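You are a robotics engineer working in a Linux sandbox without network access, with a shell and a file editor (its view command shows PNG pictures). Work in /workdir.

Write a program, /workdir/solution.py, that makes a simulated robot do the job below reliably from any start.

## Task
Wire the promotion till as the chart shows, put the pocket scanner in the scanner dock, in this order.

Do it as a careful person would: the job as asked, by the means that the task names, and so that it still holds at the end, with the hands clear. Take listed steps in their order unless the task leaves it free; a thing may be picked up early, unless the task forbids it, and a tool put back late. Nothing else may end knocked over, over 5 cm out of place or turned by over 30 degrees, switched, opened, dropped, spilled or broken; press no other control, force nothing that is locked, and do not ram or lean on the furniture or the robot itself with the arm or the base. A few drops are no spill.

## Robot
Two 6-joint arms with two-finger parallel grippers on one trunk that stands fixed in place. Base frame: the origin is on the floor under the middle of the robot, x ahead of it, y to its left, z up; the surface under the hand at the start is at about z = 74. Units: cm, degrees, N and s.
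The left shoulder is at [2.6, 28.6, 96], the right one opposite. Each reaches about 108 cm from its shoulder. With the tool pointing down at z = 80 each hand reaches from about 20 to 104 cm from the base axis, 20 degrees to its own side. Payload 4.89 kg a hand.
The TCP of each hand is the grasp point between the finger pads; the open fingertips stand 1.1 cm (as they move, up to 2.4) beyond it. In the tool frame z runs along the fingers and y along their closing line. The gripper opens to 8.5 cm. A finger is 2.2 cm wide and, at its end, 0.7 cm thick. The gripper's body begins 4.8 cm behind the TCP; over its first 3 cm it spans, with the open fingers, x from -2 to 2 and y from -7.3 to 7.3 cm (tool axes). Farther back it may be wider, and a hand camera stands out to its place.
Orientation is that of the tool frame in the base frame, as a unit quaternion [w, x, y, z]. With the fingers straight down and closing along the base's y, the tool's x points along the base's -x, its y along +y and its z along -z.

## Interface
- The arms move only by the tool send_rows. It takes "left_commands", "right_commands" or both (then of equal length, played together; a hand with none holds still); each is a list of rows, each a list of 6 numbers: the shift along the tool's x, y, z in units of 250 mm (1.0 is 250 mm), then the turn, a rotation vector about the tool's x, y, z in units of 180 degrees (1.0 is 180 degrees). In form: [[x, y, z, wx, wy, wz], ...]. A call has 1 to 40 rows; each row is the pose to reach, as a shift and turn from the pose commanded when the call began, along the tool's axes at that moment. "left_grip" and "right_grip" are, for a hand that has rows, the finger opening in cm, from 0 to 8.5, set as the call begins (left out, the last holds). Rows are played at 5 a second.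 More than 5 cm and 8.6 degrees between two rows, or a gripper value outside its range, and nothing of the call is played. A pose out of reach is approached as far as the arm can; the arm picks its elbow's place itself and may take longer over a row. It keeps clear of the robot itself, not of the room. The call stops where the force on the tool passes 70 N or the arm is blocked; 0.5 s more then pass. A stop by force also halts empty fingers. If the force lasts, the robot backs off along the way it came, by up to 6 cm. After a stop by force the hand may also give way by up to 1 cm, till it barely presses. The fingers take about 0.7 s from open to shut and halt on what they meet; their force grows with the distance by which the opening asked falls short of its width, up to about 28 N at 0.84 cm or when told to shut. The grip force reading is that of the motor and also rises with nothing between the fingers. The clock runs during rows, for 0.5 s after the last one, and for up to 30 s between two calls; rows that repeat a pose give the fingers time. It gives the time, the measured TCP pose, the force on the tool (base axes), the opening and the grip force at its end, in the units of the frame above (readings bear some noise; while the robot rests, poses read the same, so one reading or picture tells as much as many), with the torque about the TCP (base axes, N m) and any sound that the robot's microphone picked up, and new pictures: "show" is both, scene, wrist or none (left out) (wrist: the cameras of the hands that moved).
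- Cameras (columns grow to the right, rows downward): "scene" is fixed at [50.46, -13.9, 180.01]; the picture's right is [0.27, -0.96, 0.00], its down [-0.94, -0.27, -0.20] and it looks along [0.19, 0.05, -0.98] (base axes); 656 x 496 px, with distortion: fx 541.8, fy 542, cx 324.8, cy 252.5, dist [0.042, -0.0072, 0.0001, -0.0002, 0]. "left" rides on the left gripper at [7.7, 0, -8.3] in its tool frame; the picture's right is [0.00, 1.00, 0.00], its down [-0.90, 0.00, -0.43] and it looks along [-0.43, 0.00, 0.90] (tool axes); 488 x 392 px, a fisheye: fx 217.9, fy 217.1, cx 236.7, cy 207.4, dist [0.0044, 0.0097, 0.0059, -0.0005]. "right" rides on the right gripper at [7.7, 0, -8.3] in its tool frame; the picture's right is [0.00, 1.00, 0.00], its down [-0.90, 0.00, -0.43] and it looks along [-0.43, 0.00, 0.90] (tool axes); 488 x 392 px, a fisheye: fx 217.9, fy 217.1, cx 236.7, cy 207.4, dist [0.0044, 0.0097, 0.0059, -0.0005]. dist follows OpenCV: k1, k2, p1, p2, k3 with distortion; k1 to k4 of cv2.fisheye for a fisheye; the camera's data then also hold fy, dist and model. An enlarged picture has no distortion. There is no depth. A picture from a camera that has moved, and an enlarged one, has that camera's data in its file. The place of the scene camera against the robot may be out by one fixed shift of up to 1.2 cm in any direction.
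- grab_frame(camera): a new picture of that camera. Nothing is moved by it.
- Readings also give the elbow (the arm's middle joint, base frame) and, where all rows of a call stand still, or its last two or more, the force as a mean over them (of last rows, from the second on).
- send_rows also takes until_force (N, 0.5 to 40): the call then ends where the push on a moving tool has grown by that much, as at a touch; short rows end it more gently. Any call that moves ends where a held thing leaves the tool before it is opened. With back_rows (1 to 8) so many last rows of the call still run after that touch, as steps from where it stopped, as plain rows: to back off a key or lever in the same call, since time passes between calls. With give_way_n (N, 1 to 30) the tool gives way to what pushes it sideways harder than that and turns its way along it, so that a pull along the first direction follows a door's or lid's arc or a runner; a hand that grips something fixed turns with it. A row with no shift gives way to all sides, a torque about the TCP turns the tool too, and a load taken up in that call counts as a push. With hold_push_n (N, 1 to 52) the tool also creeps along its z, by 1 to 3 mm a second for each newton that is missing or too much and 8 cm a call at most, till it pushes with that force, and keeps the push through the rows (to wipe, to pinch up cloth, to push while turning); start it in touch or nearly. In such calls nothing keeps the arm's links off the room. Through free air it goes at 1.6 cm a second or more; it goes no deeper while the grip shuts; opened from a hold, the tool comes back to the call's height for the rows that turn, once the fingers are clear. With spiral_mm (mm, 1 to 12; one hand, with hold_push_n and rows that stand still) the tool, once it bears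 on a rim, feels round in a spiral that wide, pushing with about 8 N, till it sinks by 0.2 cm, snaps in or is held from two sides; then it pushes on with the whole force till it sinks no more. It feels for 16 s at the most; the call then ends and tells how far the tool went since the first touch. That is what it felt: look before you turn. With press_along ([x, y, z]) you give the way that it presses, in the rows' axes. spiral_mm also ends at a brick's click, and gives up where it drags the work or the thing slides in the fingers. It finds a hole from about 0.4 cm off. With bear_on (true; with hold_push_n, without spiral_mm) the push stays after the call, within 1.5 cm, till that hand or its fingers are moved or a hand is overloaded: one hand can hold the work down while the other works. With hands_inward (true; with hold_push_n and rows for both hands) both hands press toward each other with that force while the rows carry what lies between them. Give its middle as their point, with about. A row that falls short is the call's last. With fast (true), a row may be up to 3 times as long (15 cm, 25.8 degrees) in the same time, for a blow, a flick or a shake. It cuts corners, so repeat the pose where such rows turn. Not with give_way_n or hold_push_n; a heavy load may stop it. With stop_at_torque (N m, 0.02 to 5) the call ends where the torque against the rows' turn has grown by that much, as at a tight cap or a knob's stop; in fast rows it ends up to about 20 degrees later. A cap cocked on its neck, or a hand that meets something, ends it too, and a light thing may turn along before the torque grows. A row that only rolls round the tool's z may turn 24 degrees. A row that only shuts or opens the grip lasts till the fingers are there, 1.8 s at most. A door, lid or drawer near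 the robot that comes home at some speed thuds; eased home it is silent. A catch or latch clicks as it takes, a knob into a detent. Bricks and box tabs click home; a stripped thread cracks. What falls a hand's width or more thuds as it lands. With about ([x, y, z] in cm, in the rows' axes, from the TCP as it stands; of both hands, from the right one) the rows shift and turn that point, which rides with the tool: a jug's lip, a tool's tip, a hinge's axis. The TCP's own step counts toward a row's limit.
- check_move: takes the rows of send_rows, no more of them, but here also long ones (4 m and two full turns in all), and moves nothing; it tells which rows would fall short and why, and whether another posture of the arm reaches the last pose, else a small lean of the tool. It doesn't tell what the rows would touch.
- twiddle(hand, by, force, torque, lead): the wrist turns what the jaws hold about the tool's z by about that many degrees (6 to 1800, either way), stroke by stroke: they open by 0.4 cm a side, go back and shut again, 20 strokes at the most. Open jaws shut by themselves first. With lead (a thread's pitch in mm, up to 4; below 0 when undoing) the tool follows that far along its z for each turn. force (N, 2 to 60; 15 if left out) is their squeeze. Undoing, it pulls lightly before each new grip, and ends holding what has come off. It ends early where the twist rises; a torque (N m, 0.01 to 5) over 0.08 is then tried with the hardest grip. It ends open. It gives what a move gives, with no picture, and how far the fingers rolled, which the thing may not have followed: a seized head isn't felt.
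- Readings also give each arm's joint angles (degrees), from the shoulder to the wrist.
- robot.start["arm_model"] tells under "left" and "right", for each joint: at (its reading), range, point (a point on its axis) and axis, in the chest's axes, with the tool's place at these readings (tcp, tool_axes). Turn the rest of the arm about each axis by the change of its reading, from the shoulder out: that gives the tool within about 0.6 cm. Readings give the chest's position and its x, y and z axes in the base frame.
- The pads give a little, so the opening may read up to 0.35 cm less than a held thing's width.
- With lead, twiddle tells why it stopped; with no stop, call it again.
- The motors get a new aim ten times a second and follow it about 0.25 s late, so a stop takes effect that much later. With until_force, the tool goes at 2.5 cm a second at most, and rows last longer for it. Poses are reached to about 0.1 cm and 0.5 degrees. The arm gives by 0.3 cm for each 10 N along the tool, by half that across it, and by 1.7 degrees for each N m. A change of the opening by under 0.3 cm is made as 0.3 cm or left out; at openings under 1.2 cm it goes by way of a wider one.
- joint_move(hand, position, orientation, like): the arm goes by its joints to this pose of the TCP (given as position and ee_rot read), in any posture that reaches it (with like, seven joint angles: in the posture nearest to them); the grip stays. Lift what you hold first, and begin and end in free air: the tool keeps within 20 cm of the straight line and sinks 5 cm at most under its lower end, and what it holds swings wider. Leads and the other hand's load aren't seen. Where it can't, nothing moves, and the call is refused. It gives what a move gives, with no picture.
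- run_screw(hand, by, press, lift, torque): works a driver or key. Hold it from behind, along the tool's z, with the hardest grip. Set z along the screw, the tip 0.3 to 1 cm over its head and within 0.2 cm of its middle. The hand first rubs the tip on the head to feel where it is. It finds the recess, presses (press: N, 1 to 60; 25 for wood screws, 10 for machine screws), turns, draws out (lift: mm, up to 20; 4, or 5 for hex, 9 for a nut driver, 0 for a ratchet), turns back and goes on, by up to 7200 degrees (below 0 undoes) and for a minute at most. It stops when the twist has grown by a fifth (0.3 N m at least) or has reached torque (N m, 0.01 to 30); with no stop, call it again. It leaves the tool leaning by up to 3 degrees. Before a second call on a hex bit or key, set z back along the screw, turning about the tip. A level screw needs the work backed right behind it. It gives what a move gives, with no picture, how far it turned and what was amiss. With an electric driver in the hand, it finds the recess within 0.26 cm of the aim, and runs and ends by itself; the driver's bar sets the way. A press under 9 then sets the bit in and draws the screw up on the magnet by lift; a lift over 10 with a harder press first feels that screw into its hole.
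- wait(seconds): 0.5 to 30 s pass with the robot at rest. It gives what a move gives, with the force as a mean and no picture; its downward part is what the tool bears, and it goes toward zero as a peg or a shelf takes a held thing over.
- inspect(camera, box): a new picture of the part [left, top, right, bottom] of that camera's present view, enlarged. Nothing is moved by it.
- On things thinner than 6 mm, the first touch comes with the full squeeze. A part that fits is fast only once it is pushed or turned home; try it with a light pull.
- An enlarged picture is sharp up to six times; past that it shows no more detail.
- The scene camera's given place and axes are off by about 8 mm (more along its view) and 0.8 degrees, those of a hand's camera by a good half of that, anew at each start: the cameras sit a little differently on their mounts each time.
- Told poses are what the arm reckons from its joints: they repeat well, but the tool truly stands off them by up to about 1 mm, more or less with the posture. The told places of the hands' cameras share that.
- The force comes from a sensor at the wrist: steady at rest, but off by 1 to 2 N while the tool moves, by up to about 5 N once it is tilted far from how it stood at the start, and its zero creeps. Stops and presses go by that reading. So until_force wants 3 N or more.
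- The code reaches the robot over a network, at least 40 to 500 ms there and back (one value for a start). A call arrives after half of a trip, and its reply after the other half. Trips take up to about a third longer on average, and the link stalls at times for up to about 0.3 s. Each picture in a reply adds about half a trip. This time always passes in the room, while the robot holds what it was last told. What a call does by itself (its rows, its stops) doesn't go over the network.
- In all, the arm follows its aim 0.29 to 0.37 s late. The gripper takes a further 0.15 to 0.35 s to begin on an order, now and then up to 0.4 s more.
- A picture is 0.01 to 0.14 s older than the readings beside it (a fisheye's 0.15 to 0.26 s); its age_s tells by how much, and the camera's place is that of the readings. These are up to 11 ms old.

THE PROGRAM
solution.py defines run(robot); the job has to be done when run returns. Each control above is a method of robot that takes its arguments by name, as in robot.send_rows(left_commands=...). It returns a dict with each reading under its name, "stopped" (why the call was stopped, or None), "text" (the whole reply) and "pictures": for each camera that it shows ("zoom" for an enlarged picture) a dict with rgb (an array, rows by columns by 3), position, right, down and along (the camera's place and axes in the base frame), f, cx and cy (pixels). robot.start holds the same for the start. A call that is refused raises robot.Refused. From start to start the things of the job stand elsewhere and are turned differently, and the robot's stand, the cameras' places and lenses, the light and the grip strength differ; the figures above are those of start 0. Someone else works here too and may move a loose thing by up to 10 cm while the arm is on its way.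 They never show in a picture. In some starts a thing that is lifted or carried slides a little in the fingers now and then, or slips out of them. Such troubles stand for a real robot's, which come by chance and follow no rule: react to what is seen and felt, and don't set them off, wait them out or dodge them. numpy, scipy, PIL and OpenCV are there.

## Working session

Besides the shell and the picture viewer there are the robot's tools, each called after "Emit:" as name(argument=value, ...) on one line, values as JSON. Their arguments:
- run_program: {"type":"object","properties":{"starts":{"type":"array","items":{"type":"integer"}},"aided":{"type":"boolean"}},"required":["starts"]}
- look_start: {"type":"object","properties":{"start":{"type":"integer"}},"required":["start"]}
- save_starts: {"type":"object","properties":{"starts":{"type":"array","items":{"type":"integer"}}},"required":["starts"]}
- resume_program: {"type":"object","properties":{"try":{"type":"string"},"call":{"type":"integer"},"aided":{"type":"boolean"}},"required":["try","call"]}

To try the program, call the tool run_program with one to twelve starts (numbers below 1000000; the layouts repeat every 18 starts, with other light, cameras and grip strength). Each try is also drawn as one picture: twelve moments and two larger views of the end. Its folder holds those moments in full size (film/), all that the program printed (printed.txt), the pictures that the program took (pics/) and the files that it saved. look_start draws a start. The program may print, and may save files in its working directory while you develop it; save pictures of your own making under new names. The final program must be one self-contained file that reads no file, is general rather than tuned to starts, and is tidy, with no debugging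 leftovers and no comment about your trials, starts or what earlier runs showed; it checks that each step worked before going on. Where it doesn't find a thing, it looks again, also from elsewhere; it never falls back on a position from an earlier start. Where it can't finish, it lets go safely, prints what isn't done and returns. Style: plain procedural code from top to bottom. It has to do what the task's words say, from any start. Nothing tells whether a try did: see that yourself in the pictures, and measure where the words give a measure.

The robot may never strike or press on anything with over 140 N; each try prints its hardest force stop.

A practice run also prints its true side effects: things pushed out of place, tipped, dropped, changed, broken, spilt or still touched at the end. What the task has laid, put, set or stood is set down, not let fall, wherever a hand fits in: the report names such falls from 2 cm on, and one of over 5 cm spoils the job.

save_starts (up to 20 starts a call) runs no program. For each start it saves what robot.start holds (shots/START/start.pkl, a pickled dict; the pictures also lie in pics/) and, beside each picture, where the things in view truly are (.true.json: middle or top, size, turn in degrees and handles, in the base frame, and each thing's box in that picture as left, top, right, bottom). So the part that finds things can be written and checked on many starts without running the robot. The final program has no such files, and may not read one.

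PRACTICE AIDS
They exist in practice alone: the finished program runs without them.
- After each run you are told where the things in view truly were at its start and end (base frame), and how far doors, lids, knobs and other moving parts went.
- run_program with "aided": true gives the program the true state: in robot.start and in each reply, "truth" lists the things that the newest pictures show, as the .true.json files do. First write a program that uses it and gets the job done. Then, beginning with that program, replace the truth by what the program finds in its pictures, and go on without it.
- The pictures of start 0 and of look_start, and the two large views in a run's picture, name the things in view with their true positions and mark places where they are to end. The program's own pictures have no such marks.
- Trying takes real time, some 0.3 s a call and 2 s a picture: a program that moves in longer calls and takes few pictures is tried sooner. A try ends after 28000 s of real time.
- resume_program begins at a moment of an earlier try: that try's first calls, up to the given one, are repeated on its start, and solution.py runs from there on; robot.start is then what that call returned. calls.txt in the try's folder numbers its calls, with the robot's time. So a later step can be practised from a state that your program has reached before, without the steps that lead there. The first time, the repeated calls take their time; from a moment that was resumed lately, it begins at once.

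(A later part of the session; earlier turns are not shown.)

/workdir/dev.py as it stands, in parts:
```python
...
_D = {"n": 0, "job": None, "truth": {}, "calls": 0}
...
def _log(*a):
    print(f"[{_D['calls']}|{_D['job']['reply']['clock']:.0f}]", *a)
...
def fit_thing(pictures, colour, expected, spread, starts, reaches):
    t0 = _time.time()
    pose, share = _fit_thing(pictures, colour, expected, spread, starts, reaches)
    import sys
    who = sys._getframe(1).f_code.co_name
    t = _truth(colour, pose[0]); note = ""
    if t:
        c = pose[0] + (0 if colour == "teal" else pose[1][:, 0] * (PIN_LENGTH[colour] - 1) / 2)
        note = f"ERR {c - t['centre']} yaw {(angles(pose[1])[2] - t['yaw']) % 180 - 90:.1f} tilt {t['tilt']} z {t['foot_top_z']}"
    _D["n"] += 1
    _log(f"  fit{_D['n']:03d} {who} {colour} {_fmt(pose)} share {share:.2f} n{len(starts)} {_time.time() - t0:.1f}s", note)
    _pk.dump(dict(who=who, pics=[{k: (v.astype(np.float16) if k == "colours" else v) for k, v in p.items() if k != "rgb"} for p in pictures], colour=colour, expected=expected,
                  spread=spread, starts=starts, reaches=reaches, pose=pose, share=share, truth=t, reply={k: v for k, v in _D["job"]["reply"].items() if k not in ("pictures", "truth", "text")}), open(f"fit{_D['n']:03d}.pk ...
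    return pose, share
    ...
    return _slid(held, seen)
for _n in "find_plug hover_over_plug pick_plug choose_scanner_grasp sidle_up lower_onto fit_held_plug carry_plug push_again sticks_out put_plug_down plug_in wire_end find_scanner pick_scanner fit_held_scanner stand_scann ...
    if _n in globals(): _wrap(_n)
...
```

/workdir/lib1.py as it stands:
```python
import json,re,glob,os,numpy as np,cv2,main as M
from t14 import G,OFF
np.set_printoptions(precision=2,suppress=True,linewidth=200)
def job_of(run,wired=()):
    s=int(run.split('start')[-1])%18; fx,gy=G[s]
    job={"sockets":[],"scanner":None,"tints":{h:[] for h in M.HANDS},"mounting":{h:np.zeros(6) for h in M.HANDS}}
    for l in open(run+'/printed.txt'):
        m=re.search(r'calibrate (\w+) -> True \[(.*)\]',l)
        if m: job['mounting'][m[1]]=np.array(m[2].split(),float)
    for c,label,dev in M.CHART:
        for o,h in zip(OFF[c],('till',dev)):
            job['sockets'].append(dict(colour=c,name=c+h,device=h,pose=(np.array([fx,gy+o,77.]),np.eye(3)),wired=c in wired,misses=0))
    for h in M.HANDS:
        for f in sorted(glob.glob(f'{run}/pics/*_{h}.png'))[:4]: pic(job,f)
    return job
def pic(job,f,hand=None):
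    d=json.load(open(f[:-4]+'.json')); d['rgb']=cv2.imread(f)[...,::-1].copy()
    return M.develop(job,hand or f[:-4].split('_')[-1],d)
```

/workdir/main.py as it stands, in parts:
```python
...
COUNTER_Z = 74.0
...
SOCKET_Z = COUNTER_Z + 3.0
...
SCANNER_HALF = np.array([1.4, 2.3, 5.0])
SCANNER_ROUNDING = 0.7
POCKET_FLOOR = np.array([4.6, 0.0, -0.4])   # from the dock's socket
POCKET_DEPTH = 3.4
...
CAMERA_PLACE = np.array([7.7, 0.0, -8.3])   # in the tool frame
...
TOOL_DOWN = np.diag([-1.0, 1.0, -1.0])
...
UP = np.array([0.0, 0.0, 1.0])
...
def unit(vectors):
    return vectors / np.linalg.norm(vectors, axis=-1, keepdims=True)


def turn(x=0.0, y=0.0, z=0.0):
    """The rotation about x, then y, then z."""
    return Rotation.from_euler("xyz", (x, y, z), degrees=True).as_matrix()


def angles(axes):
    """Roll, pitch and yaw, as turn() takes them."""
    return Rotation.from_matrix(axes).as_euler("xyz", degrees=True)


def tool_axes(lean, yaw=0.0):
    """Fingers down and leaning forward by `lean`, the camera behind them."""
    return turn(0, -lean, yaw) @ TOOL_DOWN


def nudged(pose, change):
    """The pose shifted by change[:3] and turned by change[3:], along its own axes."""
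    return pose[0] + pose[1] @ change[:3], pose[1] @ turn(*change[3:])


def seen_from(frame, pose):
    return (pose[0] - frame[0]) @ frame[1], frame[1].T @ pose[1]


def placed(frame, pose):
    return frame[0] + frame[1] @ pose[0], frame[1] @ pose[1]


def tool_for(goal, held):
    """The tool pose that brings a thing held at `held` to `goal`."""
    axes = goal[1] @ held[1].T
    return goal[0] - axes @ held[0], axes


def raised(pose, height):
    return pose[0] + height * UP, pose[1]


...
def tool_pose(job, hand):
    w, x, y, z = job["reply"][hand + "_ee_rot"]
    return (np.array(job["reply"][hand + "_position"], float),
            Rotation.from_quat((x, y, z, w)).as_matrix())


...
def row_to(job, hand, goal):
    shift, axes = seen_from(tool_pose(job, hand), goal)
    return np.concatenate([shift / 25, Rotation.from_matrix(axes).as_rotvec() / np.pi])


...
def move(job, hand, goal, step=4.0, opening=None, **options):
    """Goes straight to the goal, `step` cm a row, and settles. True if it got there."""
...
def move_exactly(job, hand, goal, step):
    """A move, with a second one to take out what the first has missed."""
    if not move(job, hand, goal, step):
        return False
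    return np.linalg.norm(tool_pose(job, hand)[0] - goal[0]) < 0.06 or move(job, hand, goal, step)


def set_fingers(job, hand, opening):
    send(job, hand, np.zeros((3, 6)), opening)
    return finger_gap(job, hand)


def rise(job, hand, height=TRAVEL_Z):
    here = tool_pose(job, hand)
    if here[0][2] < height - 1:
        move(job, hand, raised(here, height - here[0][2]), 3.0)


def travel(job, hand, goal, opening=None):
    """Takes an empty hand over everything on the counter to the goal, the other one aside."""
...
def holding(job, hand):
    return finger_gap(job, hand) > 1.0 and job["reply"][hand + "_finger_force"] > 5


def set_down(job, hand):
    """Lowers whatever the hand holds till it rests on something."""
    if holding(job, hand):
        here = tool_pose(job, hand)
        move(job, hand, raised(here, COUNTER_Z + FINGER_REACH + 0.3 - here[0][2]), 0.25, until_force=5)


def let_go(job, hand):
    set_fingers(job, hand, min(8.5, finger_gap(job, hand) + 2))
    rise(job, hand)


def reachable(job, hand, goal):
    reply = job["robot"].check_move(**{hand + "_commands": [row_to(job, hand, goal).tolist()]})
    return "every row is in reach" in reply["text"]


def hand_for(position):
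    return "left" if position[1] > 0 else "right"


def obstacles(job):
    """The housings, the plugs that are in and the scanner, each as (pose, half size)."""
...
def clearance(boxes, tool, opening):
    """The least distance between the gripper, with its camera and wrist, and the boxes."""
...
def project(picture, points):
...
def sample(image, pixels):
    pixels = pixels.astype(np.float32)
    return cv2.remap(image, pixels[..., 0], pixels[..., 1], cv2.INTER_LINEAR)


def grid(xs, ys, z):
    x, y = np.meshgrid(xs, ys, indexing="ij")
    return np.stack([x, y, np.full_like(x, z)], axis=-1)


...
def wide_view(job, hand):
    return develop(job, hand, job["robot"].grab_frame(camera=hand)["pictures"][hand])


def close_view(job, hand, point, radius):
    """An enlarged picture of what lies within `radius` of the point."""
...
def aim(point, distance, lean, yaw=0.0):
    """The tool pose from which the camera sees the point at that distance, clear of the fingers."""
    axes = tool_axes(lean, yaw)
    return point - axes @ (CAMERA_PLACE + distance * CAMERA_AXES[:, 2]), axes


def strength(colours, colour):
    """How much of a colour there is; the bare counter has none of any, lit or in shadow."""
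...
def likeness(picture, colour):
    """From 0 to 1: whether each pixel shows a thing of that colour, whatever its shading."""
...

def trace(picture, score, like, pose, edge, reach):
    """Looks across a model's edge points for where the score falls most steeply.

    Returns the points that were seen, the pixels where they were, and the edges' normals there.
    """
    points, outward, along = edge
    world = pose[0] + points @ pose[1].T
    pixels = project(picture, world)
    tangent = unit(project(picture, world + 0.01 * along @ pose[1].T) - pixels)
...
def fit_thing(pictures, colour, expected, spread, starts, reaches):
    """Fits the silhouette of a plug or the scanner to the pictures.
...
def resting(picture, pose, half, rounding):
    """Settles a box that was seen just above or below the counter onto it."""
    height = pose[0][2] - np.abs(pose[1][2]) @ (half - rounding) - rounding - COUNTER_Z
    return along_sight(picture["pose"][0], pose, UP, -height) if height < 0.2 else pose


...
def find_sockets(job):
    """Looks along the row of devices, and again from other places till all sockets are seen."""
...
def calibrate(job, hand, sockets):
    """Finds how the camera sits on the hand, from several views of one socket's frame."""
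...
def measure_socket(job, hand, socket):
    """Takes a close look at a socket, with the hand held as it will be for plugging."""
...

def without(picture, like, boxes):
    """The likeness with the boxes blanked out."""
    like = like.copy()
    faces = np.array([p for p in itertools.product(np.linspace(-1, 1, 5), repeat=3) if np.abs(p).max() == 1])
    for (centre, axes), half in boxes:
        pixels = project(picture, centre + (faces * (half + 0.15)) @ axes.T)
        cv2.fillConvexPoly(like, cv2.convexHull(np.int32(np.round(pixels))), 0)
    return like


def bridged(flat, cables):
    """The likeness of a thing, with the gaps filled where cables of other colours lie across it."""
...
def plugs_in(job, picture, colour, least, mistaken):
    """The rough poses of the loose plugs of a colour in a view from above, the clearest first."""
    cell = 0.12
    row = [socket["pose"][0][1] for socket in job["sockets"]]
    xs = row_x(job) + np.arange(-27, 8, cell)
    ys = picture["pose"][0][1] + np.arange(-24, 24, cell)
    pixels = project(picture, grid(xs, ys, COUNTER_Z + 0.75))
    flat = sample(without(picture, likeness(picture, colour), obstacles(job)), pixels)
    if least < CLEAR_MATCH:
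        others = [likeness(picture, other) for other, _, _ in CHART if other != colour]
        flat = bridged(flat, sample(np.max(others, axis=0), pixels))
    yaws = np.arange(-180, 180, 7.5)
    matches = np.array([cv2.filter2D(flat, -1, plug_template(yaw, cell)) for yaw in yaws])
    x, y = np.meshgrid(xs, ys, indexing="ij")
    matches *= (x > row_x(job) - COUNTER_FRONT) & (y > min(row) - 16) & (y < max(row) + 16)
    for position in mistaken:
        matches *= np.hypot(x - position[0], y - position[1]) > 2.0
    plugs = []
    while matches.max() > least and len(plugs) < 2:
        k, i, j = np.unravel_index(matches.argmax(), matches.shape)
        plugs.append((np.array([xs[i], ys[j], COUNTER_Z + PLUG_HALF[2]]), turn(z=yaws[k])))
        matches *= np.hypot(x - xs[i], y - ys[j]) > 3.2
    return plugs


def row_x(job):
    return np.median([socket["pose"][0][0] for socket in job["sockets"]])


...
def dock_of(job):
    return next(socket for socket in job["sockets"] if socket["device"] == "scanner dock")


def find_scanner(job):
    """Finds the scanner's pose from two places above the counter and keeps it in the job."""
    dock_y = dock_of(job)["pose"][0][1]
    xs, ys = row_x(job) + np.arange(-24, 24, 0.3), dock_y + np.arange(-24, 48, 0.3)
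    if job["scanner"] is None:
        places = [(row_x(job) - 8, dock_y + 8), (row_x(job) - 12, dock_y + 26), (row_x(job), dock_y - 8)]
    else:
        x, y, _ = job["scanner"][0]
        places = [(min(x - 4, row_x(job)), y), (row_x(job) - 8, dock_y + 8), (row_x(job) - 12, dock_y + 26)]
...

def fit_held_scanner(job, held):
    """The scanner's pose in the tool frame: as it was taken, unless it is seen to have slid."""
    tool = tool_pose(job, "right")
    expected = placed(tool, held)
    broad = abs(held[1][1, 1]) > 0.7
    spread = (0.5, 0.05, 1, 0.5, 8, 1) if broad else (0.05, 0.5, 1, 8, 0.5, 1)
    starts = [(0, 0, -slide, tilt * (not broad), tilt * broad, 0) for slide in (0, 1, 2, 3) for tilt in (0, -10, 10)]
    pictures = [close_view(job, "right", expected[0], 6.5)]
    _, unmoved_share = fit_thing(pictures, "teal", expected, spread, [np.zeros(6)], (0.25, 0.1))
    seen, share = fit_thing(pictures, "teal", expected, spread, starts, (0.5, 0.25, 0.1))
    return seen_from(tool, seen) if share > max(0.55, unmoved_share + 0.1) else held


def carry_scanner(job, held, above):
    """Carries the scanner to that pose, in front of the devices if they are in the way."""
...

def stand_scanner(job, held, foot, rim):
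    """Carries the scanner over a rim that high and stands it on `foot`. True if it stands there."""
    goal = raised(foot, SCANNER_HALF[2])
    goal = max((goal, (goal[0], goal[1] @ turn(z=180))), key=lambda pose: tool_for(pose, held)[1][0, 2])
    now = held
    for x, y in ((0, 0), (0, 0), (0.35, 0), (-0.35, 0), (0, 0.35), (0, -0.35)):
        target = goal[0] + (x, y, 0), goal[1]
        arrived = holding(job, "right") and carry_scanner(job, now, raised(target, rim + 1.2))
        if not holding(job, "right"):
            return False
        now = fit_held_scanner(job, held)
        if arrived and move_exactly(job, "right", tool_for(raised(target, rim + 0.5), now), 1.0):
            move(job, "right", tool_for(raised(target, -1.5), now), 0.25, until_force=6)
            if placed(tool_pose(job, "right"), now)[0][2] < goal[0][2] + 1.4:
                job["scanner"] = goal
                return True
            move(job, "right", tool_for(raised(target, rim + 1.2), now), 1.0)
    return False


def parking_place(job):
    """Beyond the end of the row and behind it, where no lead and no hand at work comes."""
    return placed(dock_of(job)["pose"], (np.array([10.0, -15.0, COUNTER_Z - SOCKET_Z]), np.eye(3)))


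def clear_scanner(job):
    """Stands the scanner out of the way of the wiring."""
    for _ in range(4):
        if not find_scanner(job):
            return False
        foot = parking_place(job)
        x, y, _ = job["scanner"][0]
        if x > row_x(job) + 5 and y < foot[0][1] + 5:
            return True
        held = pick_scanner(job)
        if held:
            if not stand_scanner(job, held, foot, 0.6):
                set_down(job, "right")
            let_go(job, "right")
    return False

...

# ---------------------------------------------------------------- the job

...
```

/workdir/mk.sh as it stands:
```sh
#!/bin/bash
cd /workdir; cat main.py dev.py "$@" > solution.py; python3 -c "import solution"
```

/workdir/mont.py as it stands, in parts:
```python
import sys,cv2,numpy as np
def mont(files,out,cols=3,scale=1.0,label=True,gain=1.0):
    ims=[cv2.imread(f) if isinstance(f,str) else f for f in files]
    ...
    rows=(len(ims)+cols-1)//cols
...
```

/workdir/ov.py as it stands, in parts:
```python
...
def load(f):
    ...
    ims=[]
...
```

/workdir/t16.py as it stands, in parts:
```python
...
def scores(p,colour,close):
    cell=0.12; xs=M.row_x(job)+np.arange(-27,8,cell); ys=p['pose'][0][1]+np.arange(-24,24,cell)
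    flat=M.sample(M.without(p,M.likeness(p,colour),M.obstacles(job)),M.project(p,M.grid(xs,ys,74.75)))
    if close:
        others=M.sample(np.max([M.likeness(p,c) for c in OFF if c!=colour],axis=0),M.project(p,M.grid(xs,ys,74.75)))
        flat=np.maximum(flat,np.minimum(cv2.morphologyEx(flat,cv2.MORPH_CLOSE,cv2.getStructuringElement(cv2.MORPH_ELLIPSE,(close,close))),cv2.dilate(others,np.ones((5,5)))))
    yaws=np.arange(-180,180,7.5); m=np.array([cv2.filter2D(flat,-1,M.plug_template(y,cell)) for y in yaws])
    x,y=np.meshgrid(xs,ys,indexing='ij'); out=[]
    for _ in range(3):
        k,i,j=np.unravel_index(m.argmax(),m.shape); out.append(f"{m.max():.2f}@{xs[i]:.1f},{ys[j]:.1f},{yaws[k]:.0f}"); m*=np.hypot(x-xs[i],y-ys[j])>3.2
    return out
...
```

```bash
cd /workdir && cut -c1-200 runs/014_start36/printed.txt | grep -v "^ *$" | head -8; python3 - <<'E'
import pickle,cv2,numpy as np
from mont import mont
ps=pickle.load(open('runs/014_start36/views.pkl','rb'))
mont([p['rgb'][...,::-1].copy() for p in ps],'v/a.png',3,1)
s=pickle.load(open('shots/0/start.pkl','rb'))
print([j['range'] for j in s['arm_model']['right']['joints']] if 'joints' in s['arm_model']['right'] else s['arm_model']['right'])
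E
```

```text
[507|775] True [-8.5, 28.5, 0.0, 93.4, 139.4, 94.8, 15.8]
[510|779] True [-21.7, 28.9, 0.0, 91.4, 132.8, 77.3, -45.1]
[513|784] True [-26.2, 50.0, 0.0, 57.1, 99.5, 66.0, -107.9]
[517|793] True [1.8, 48.1, 0.0, 63.6, 115.6, 114.8, 80.9]
[521|801] True [-14.5, 47.8, 0.0, 55.4, 103.1, 90.3, -94.7]
[525|810] True [-9.9, 47.0, 0.0, 56.9, 104.1, 89.8, 70.3]
[526|810] [{'name': 'yellow lead', 'centre': [73.5, 16.9, 76.6], 'corners': [[72.5, 12.6, 76.6], [77.4, 11.4, 77.0], [77.4, 22.5, 77.0], [72.5, 21.2, 76.5]], 'top_z': 77.1}, {'name': 'yellow plug', 'c
[526|810] {'left': {'at': [17.26, 8.91, 0.0, 92.51, 101.39, 90.03, 17.25], 'range': [[-170.0, 170.0], [-95.0, 112.0], [0.0, 0.0], [2.0, 164.0], [-66.0, 273.0], [-170.0, 170.0], [-175.0, 175.0]], 'poin
{'at': [-4.53, 13.3, 0.0, 82.02, 95.33, 90.03, -4.57], 'range': [[-170.0, 170.0], [-95.0, 112.0], [0.0, 0.0], [2.0, 164.0], [-66.0, 273.0], [-170.0, 170.0], [-175.0, 175.0]], 'point': [[6.0, -42.0, 0.0], [7.09, -28.24, 0.0], [7.09, -28.24, 0.0], [15.8, -42.08, 41.36], [54.71, -45.16, 37.72], [55.72, -32.5, 37.72], [65.69, -33.29, 27.72]], 'axis': [[0.0, 0.0, 1.0], [0.079, 0.9969, 0.0], [0.0, 0.0, 0.0], [0.079, 0.9969, 0.0], [-0.079, -0.9969, 0.0], [-0.9969, 0.079, -0.0001], [0.0, -0.0006, -1.0]], 'slides': [False, False, False, False, False, False, False], 'tcp': [65.69, -33.3, 13.52], 'tool_axes': [[-1.0, -0.0006, 0.0], [-0.0006, 1.0, -0.0006], [0.0, -0.0006, -1.0]]}
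```

View /workdir/v/a.png

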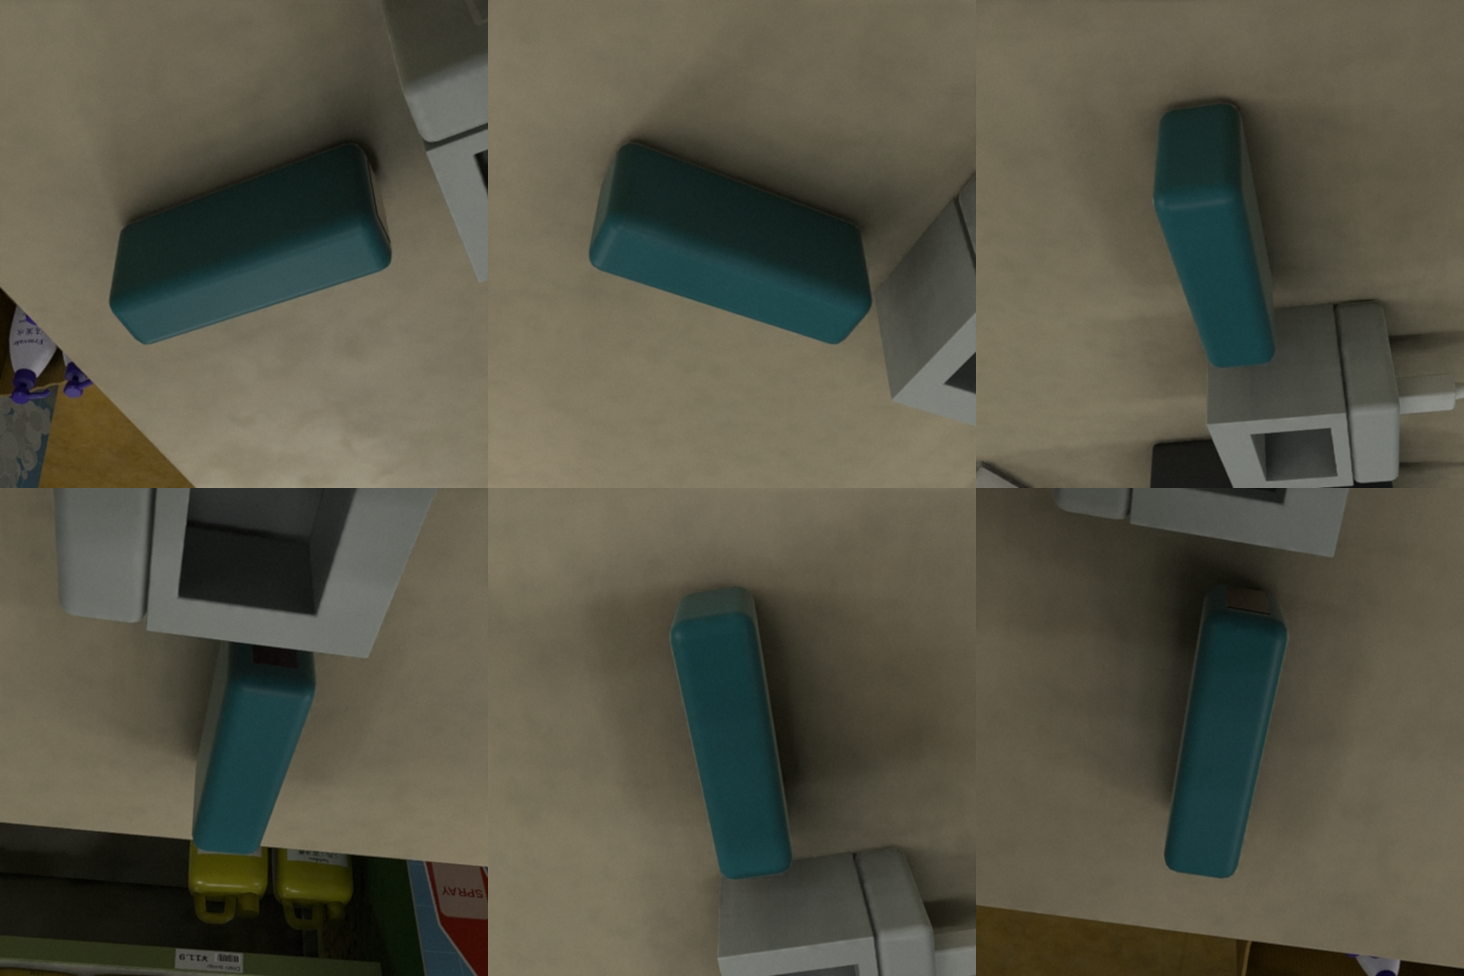

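```bash
cd /workdir && cat > t18.py <<'E'
import glob,pickle,numpy as np,main as M,re
from ov import load
np.set_printoptions(precision=2,suppress=True)
for run in sorted(glob.glob('runs/01[12]_start*')):
    for n in re.findall(r'fit(\d+) is_docked',open(run+'/printed.txt').read()):
        d=load(f'{run}/fit{n}.pkl'); o=[]
        for p in d['pics']:
            like=M.likeness(p,'teal'); inside=M.without(p,np.ones_like(like),[(M.raised(d['pose'],2),M.SCANNER_HALF-(0.3,0.3,2.5))])==0
            o.append(like[inside].mean())
        print(run[5:],round(d['share'],2),np.array(o),d['pose'][0]-d['expected'][0],M.angles(d['pose'][1]))
E
python3 t18.py; grep -h "find_scanner teal" runs/012*/printed.txt | sed -E 's/.*share ([0-9.]+).*/\1/' | sort | tr '\n' ' '
```

```text
011_start0 0.66 [0.8  0.85] [ 0.13 -0.15  0.  ] [ 0.16  0.2  -0.39]
011_start10 0.67 [0.54 0.56] [-0.01  0.02 -0.01] [ 0.02 -0.21  0.2 ]
011_start11 0.66 [0.52 0.58] [-0.03  0.05  0.03] [ 0.04 -0.2   0.23]
011_start13 0.65 [0.81 0.86] [ 0.04  0.11 -0.01] [-0.06 -0.13  0.69]
011_start14 0.64 [0.82 0.86] [ 0.01 -0.01  0.06] [-0.13 -0.12  0.43]
011_start2 0.64 [0.54 0.6 ] [ 0.01  0.03 -0.02] [-0.13 -0.05 -0.37]
011_start3 0.64 [0.53 0.55] [-0.1   0.07  0.07] [ 0.04 -0.17  0.08]
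011_start5 0.64 [0.55 0.64] [-0.01 -0.07 -0.04] [-0.18 -0.01  0.45]
011_start6 0.64 [0.82 0.84] [-0.11 -0.13  0.03] [-0.05 -0.31  0.53]
011_start9 0.64 [0.82 0.85] [-0.06  0.1  -0.  ] [-0.24 -0.16  0.53]
012_start19 0.65 [0.81 0.84] [-0.06  0.06  0.02] [-0.36  0.    0.7 ]
012_start22 0.65 [0.81 0.86] [-0.09  0.    0.05] [ 0.24 -0.34 -0.1 ]
012_start25 0.65 [0.8  0.86] [ 0.1  -0.12  0.05] [-0.   -0.28  0.05]
012_start26 0.66 [0.81 0.86] [-0.1   0.04  0.05] [ 0.11 -0.14  0.36]
012_start28 0.63 [0.54 0.56] [-0.09 -0.02 -0.01] [-0.11 -0.1  -0.41]
012_start30 0.65 [0.51 0.56] [ 0.16 -0.18 -0.01] [ 0.04 -0.21 -0.12]
012_start34 0.64 [0.8  0.85] [-0.03  0.12  0.07] [-0.18 -0.3   1.07]
012_start35 0.63 [0.83 0.84] [-0.06  0.1   0.04] [-0.12 -0.19  0.82]
012_start36 0.51 [0. 0.] [0.03 0.03 0.46] [-1.15  0.6  -0.54]
012_start41 0.64 [0.5  0.57] [0.05 0.03 0.  ] [-0.08 -0.21 -0.27]
012_start47 0.65 [0.47 0.56] [ 0.06 -0.06 -0.03] [ 0.13  0.11 -0.74]
0.78 0.87 0.88 0.92 0.92 0.93 0.93 0.93 0.93 0.94 0.94 0.94 0.95 0.95 0.95 0.95 0.96 0.96 0.96 0.96 0.97 0.97 0.97 0.97 0.97 0.97 0.97 0.98 0.98 0.98 0.98 0.98 0.98 0.99 
```

```bash
cd /workdir && python3 - <<'E'
s=open('main.py').read()
def rep(a,b,n=1):
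    global s
    assert s.count(a)==n,(s.count(a),a)
    s=s.replace(a,b)
rep('''def without(picture, like, boxes):
    """The likeness with the boxes blanked out."""
    like = like.copy()
    faces = np.array([p for p in itertools.product(np.linspace(-1, 1, 5), repeat=3) if np.abs(p).max() == 1])
    for (centre, axes), half in boxes:
        pixels = project(picture, centre + (faces * (half + 0.15)) @ axes.T)
        cv2.fillConvexPoly(like, cv2.convexHull(np.int32(np.round(pixels))), 0)
    return like


''','')
rep('''def trace(picture,''','''def covered_by(picture, boxes):
    """Which pixels the boxes cover."""
    mask = np.zeros(picture["colours"].shape[:2], np.uint8)
    faces = np.array([p for p in itertools.product(np.linspace(-1, 1, 5), repeat=3) if np.abs(p).max() == 1])
    for (centre, axes), half in boxes:
        pixels = project(picture, centre + (faces * (half + 0.15)) @ axes.T)
        cv2.fillConvexPoly(mask, cv2.convexHull(np.int32(np.round(pixels))), 1)
    return mask > 0


def trace(picture,''')
rep('''sample(without(picture, likeness(picture, colour), obstacles(job)), pixels)''',
    '''sample(likeness(picture, colour) * ~covered_by(picture, obstacles(job)), pixels)''')
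rep('''def reachable(job, hand, goal):
    reply = job["robot"].check_move(**{hand + "_commands": [row_to(job, hand, goal).tolist()]})
''','''def reachable(job, hand, *goals):
    reply = job["robot"].check_move(**{hand + "_commands": [row_to(job, hand, goal).tolist() for goal in goals]})
''')
a=s.index('def find_scanner('); b=s.index('def fit_held_scanner(')
s=s[:a]+'''def upright(scanner):
    return scanner[1][2, 2] > 0.9


def spot_scanner(job, x, y):
    """Roughly where the scanner is, as seen from above that place, or None."""
    if not travel(job, "right", (np.array([x, y, 100.0]), tool_axes(15)), opening=8.5):
        return None
    picture = wide_view(job, "right")
    like = likeness(picture, "teal")
    xs, ys = row_x(job) + np.arange(-24, 28, 0.3), dock_of(job)["pose"][0][1] + np.arange(-26, 48, 0.3)
    column = np.mean([cv2.blur(sample(like, project(picture, grid(xs, ys, COUNTER_Z + z))), (9, 9))
                      for z in np.arange(1, 10)], axis=0)
    if column.max() < 0.3:
        return None
    i, j = np.mean(np.nonzero(column > 0.9 * column.max()), axis=1).astype(int)
    return np.array([xs[i], ys[j], COUNTER_Z + SCANNER_HALF[2]])


def fit_scanner(pictures, rough):
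    """The pose of the scanner, standing or fallen, and the share of its outline that confirms it."""
    reaches = (2.0, 1.0, 0.5, 0.2, 0.1)
    fits = [fit_thing(pictures, "teal", (rough, np.eye(3)), (3, 3, 0.1, 0.5, 0.5, 200),
                      [(0, 0, 0, 0, 0, yaw) for yaw in range(-90, 90, 30)], reaches)]
    if fits[0][1] < 0.85:
        middles = [np.argwhere(likeness(picture, "teal") > 0.5)[:, ::-1] for picture in pictures]
        if min(map(len, middles)) == 0:
            return fits[0][0], 0.0
        middle = least_squares(lambda point: np.concatenate(
            [project(p, point) - np.median(pixels, axis=0) for p, pixels in zip(pictures, middles)]), rough).x
        turns = [(0, 0)] + [(90, yaw) for yaw in range(0, 180, 30)] + [(45, yaw) for yaw in range(0, 360, 45)]
        fits += [fit_thing(pictures, "teal", (middle, turn(0, tilt, yaw) @ turn(z=roll)), (2, 2, 2, 30, 30, 30),
                           [np.zeros(6)], reaches) for tilt, yaw in turns for roll in (0, 90)]
    return max(fits, key=lambda fit: fit[1])


def top_up(job, scanner):
    """The scanner's pose with z toward its top, which is the end with the window."""
    if abs(scanner[1][2, 2]) > 0.9:
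        return scanner if upright(scanner) else nudged(scanner, np.array([0, 0, 0, 180, 0, 0]))
    teal = []
    for sign in (1, -1):
        outward = sign * scanner[1][:, 2]
        end = scanner[0] + SCANNER_HALF[2] * outward
        eye = end + 26 * unit(UP + 0.45 * unit(outward * (1, 1, 0)))
        axes = tool_axes(-5)
        if outward[2] < -0.25 or not travel(job, "right", (eye - axes @ CAMERA_PLACE, axes), opening=8.5):
            teal.append(0.03)
            continue
        picture = close_view(job, "right", end, 4.0)
        face = grid(np.linspace(-0.25, 0.25, 5), np.linspace(-1.2, 1.2, 15), 0.0) @ scanner[1].T
        colours = sample(picture["colours"], project(picture, end + face))
        teal.append(np.percentile(strength(colours, "teal") / (colours.sum(axis=2) + 0.15), 75))
    return scanner if teal[0] < teal[1] else nudged(scanner, np.array([0, 0, 0, 180, 0, 0]))


def find_scanner(job):
    """Looks for the scanner from up to four places and keeps its pose in the job."""
    x, y, _ = dock_of(job)["pose"][0]
    places = [(x - 8, y + 8), (x - 12, y + 26), (x, y - 8)]
    if job["scanner"] is not None:
        places.insert(0, (min(job["scanner"][0][0] - 4, x), job["scanner"][0][1]))
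    job["scanner"] = None
    for place, lean in zip(places, itertools.cycle((18, 5))):
        rough = spot_scanner(job, *place)
        if rough is None:
            continue
        pictures = [close_view(job, "right", rough, 8.5) for yaw in (-25, 25)
                    if travel(job, "right", aim(rough, 30, lean, yaw))]
        if len(pictures) == 2:
            pose, share = fit_scanner(pictures, rough)
            if share > 0.6:
                job["scanner"] = top_up(job, pose)
                return True
    return False


def scanner_grasp(scanner, quarter, depth, lean):
    """The tool pose that takes the scanner that far from its top, after so many quarter turns round it."""
    axes = scanner[1] @ tool_axes(lean, 90 * quarter)
    return scanner[0] + scanner[1][:, 2] * (SCANNER_HALF[2] - depth) - 0.5 * axes[:, 2], axes


def choose_scanner_grasp(job, scanner):
    """The quarter turns, depth and lean of the best grasp for which there is room, or None.

    A fallen scanner is taken at a slant, so that the hand can stand it up.
    """
    counter = (np.array([row_x(job), 0, COUNTER_Z - 5]), np.eye(3)), np.array([100, 100, 5])
    boxes = obstacles({**job, "scanner": None}) + [counter]
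    depths, leans = (2.2, 1.4, 0.6), (20, 10, 30)
    if not upright(scanner):
        depths, leans = (2.2, 3.6, 5.0), (20, -20, 40, -40, 55, -55, 70, -70)
    choices = []
    for quarter, depth, lean in itertools.product(range(4), depths, leans):
        grasp = scanner_grasp(scanner, quarter, depth, lean)
        _, slant, yaw = np.abs(angles(grasp[1] @ TOOL_DOWN))
        opening = 2 * SCANNER_HALF[1 - quarter % 2] + 2
        if (yaw < 110 and grasp[1][2, 2] < -0.75
                and min(clearance(boxes, raised(grasp, height), opening) for height in (0, 3)) > 0.3):
            cost = yaw + 120 * (quarter % 2) + 80 * abs(depth - 2.2) + 3 * abs(abs(lean) - 20)
            choices.append((cost, quarter, depth, lean))
    for _, *choice in sorted(choices):
        if reachable(job, "right", raised(scanner_grasp(scanner, *choice), 7.5)):
            return choice
    return None


def pick_scanner(job):
    """Takes the scanner by its upper part. Returns its pose in the tool frame, or None."""
    scanner = job["scanner"]
    choice = choose_scanner_grasp(job, scanner)
    if choice is None:
        return None
    quarter, depth, _ = choice
    width = 2 * SCANNER_HALF[1 - quarter % 2]
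    if not travel(job, "right", raised(scanner_grasp(scanner, *choice), 4.3 + min(depth, 2.2)), opening=width + 2):
        return None
    picture = close_view(job, "right", scanner[0] + UP, 6.5)
    spread = np.concatenate([np.abs(scanner[1].T) @ (0.5, 0.5, 0.05), np.abs(scanner[1].T) @ (0.1, 0.1, 5)])
    scanner, share = fit_thing([picture], "teal", scanner, spread, [np.zeros(6)], (0.6, 0.3, 0.1))
    if share < 0.45:
        return None
    scanner = resting(picture, scanner, SCANNER_HALF, SCANNER_ROUNDING)
    grasp = scanner_grasp(scanner, *choice)
    if not move(job, "right", grasp, 0.5, until_force=4) or abs(set_fingers(job, "right", 0) - width) > 0.5:
        set_fingers(job, "right", width + 2)
        return None
    job["scanner"] = None
    position, axes = seen_from(tool_pose(job, "right"), scanner)
    return position * (1, 0, 1), axes @ turn(z=180 * (quarter // 2))


'''+s[b:]
a=s.index('def stand_scanner('); b=s.index('# ---------------------------------------------------------------- the job')
s=s[:a]+'''def stand_scanner(job, held, foot, rim):
    """Carries the scanner over a rim that high and stands it on `foot`. True if it stands there."""
    goal = raised(foot, SCANNER_HALF[2])
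    now = held
    for x, y in ((0, 0), (0, 0), (0.35, 0), (-0.35, 0), (0, 0.35), (0, -0.35)):
        target = goal[0] + (x, y, 0), goal[1]
        arrived = holding(job, "right") and carry_scanner(job, now, raised(target, rim + 1.2))
        if not holding(job, "right"):
            return False
        now = fit_held_scanner(job, held)
        if arrived and move_exactly(job, "right", tool_for(raised(target, rim + 0.5), now), 1.0):
            move(job, "right", tool_for(raised(target, -1.5), now), 0.25, until_force=6)
            if placed(tool_pose(job, "right"), now)[0][2] < goal[0][2] + 1.4:
                job["scanner"] = goal
                return True
            move(job, "right", tool_for(raised(target, rim + 1.2), now), 1.0)
    return False


def facing_forward(foot, held):
    """Of the two ways round that the scanner can stand on `foot`, the one with the camera behind."""
    return min((foot, (foot[0], foot[1] @ turn(z=180))), key=lambda pose: tool_for(pose, held)[1][0, 0])


def parking_place(job):
    """Beyond the end of the row and behind it, where no lead and no hand at work comes."""
    return placed(dock_of(job)["pose"], (np.array([10.0, -15.0, COUNTER_Z - SOCKET_Z]), np.eye(3)))


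def lift_upright(job, held):
    """Lifts a fallen scanner and turns it upright over the parking place. Returns its foot's goal, or None."""
    lifted = raised(tool_pose(job, "right"), 9.0)
    height = placed(lifted, held)[0][2] - COUNTER_Z
    feet = [(parking_place(job)[0], turn(z=yaw)) for yaw in range(0, 360, 30)]
    feet.sort(key=lambda foot: Rotation.from_matrix(lifted[1].T @ tool_for(foot, held)[1]).magnitude())
    for foot in feet:
        over, down = (tool_for(raised(foot, z), held) for z in (height, SCANNER_HALF[2]))
        if clearance(obstacles(job), down, 6.6) > 1 and reachable(job, "right", lifted, over, down):
            return foot if move(job, "right", lifted, 1.2) and move(job, "right", over, 1.2) else None
    return None


def park_scanner(job, held):
    """Stands the held scanner on the parking place and lets go of it."""
    if upright(placed(tool_pose(job, "right"), held)):
        foot = facing_forward(parking_place(job), held)
    else:
        foot = lift_upright(job, held)
    if not (foot and stand_scanner(job, held, foot, 0.6)):
        set_down(job, "right")
    let_go(job, "right")


def clear_scanner(job):
    """Stands the scanner out of the way of the wiring."""
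    for _ in range(5):
        if not find_scanner(job):
            return False
        x, y, _ = job["scanner"][0]
        if x > row_x(job) + 5 and y < parking_place(job)[0][1] + 5:
            return True
        held = pick_scanner(job)
        if held:
            park_scanner(job, held)
    return False


def is_docked(job, floor):
    """Whether the scanner is seen standing on the floor of the dock's pocket."""
    expected = raised(floor, SCANNER_HALF[2])
    pictures = [close_view(job, "right", expected[0], 7.5) for yaw in (-25, 25)
                if travel(job, "right", aim(expected[0], 28, 18, yaw), opening=8.5)]
    upper_half = raised(expected, 2.0), SCANNER_HALF - (0.3, 0.3, 2.5)
    if not pictures or min(likeness(p, "teal")[covered_by(p, [upper_half])].mean() for p in pictures) < 0.25:
        return False
    seen, share = fit_thing(pictures, "teal", expected, (0.3, 0.3, 0.5, 2, 2, 3), [np.zeros(6)], (0.5, 0.25, 0.1))
    return share > 0.5 and np.linalg.norm(seen[0] - expected[0]) < 0.7


def dock_scanner(job):
    """Puts the scanner into the dock's pocket and checks that it stands in it."""
    floor = placed(dock_of(job)["pose"], (POCKET_FLOOR, np.eye(3)))
    for _ in range(7):
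        held = find_scanner(job) and pick_scanner(job)
        if not held:
            continue
        standing = upright(placed(tool_pose(job, "right"), held))
        if standing and stand_scanner(job, held, facing_forward(floor, held), POCKET_DEPTH):
            let_go(job, "right")
            if is_docked(job, floor):
                return True
        else:
            park_scanner(job, held)
    return False


'''+s[b:]
open('main.py','w').write(s)
d=open('dev.py').read()
d=d.replace("choose_scanner_grasp sidle_up","choose_scanner_grasp spot_scanner fit_scanner top_up lift_upright park_scanner sidle_up")
d=d.replace('''    _D["n"] += 1
''','''    if who == "<listcomp>" or who == "fit_scanner" and len(starts) == 1: return pose, share
    _D["n"] += 1
''')
open('dev.py','w').write(d)
E
sed -i 's/M.without(p,M.likeness(p,colour),M.obstacles(job))/M.likeness(p,colour)*~M.covered_by(p,M.obstacles(job))/' t16.py
python3 - <<'E'
import pickle,numpy as np,time,sys
sys.path.insert(0,'/workdir')
import main as M
np.set_printoptions(precision=2,suppress=True)
ps=pickle.load(open('/workdir/runs/014_start36/views.pkl','rb'))
t=time.time(); pose,share=M.fit_scanner(ps[:2],np.array([85,-45,79.])); print(pose,share,time.time()-t)
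for p in ps[2:]:
    for sign in (1,-1):
        end=pose[0]+sign*5*pose[1][:,2]
        face=M.grid(np.linspace(-0.25,0.25,5),np.linspace(-1.2,1.2,15),0.0)@pose[1].T
        c=M.sample(p['colours'],M.project(p,end+face))
        print(sign,round(float(M.unit(p['pose'][0]-end)@(sign*pose[1][:,2])),2),np.percentile(M.strength(c,'teal')/(c.sum(axis=2)+0.15),[25,50,75]))
E
```

```text
(array([ 86.96, -45.49,  76.3 ]), array([[-1.  ,  0.02,  0.  ],
       [ 0.  , -0.  ,  1.  ],
       [ 0.02,  1.  ,  0.  ]])) 0.9113132637912169 3.491866111755371
1 -0.82 [0.16 0.17 0.17]
-1 0.64 [0.13 0.14 0.14]
1 0.64 [-0.  0.  0.]
-1 -0.82 [0.15 0.15 0.16]
1 -0.55 [0.16 0.16 0.17]
-1 0.22 [0.06 0.07 0.07]
1 0.22 [-0.12 -0.1  -0.09]
-1 -0.55 [0.14 0.15 0.15]
```

```bash
cd /workdir && python3 - <<'E'
s=open('main.py').read()
def rep(a,b,n=1):
    global s
    assert s.count(a)==n,(s.count(a),a)
    s=s.replace(a,b)
rep('''def facing_forward(foot, held):
    """Of the two ways round that the scanner can stand on `foot`, the one with the camera behind."""
    return min((foot, (foot[0], foot[1] @ turn(z=180))), key=lambda pose: tool_for(pose, held)[1][0, 0])
''','''def either_way(job, foot, held):
    """Of the two ways round that the scanner can stand on `foot`, the one that suits the wrist."""
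    def strain(pose):
        axes = tool_for(pose, held)[1]
        return 2 * angle_between(axes, TOOL_DOWN) + angle_between(axes, tool_pose(job, "right")[1])
    return min((foot, (foot[0], foot[1] @ turn(z=180))), key=strain)
''')
rep("facing_forward(parking_place(job), held)","either_way(job, parking_place(job), held)")
rep("facing_forward(floor, held)","either_way(job, floor, held)")
rep("Rotation.from_matrix(lifted[1].T @ tool_for(foot, held)[1]).magnitude()","angle_between(lifted[1], tool_for(foot, held)[1])")
rep('''def tool_axes(lean''','''def angle_between(axes, other_axes):
    return np.degrees(Rotation.from_matrix(axes.T @ other_axes).magnitude())


def tool_axes(lean''')
open('main.py','w').write(s)
E
cat > droptest.py <<'E'
def _instead(job):
    rng=np.random.default_rng(int(abs(job["robot"].start["pictures"]["right"]["rgb"].sum()))%100000)
    find_sockets(job)
    own=[s for s in job["sockets"] if hand_for(s["pose"][0])=="right"]
    own.sort(key=lambda s:(s["colour"]=="white",abs(abs(s["pose"][0][1])+0-28)))
    calibrate(job,"right",own)
    measure_socket(job,"right",dock_of(job))
    floor=placed(dock_of(job)["pose"],(POCKET_FLOOR,np.eye(3)))
    for k in range(3):
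        held=find_scanner(job) and pick_scanner(job)
        if not held: _log("NO PICK FOR DROP"); break
        share=rng.choice([rng.uniform(0.03,0.2),rng.uniform(0.1,0.4),rng.uniform(0.3,0.9)])
        off=np.array([5.4,-15,0])*share+rng.normal(0,0.3,3)*(1,1,0)
        foot=either_way(job,floor,held)
        carry_scanner(job,held,(foot[0]+off+(0,0,9.6),foot[1]@turn(*rng.normal(0,3,3))))
        set_fingers(job,"right",8.5); rise(job,"right")
        wide_view(job,"right")
        _log("DROPPED",off,[t for t in _D["truth"] if "scanner" in t["name"]])
        ok=dock_scanner(job)
        _log("RESULT",ok,[t for t in _D["truth"] if "scanner" in t["name"]])
        if not ok: break
    return []
E
./mk.sh droptest.py
```

```text
(no output)
```

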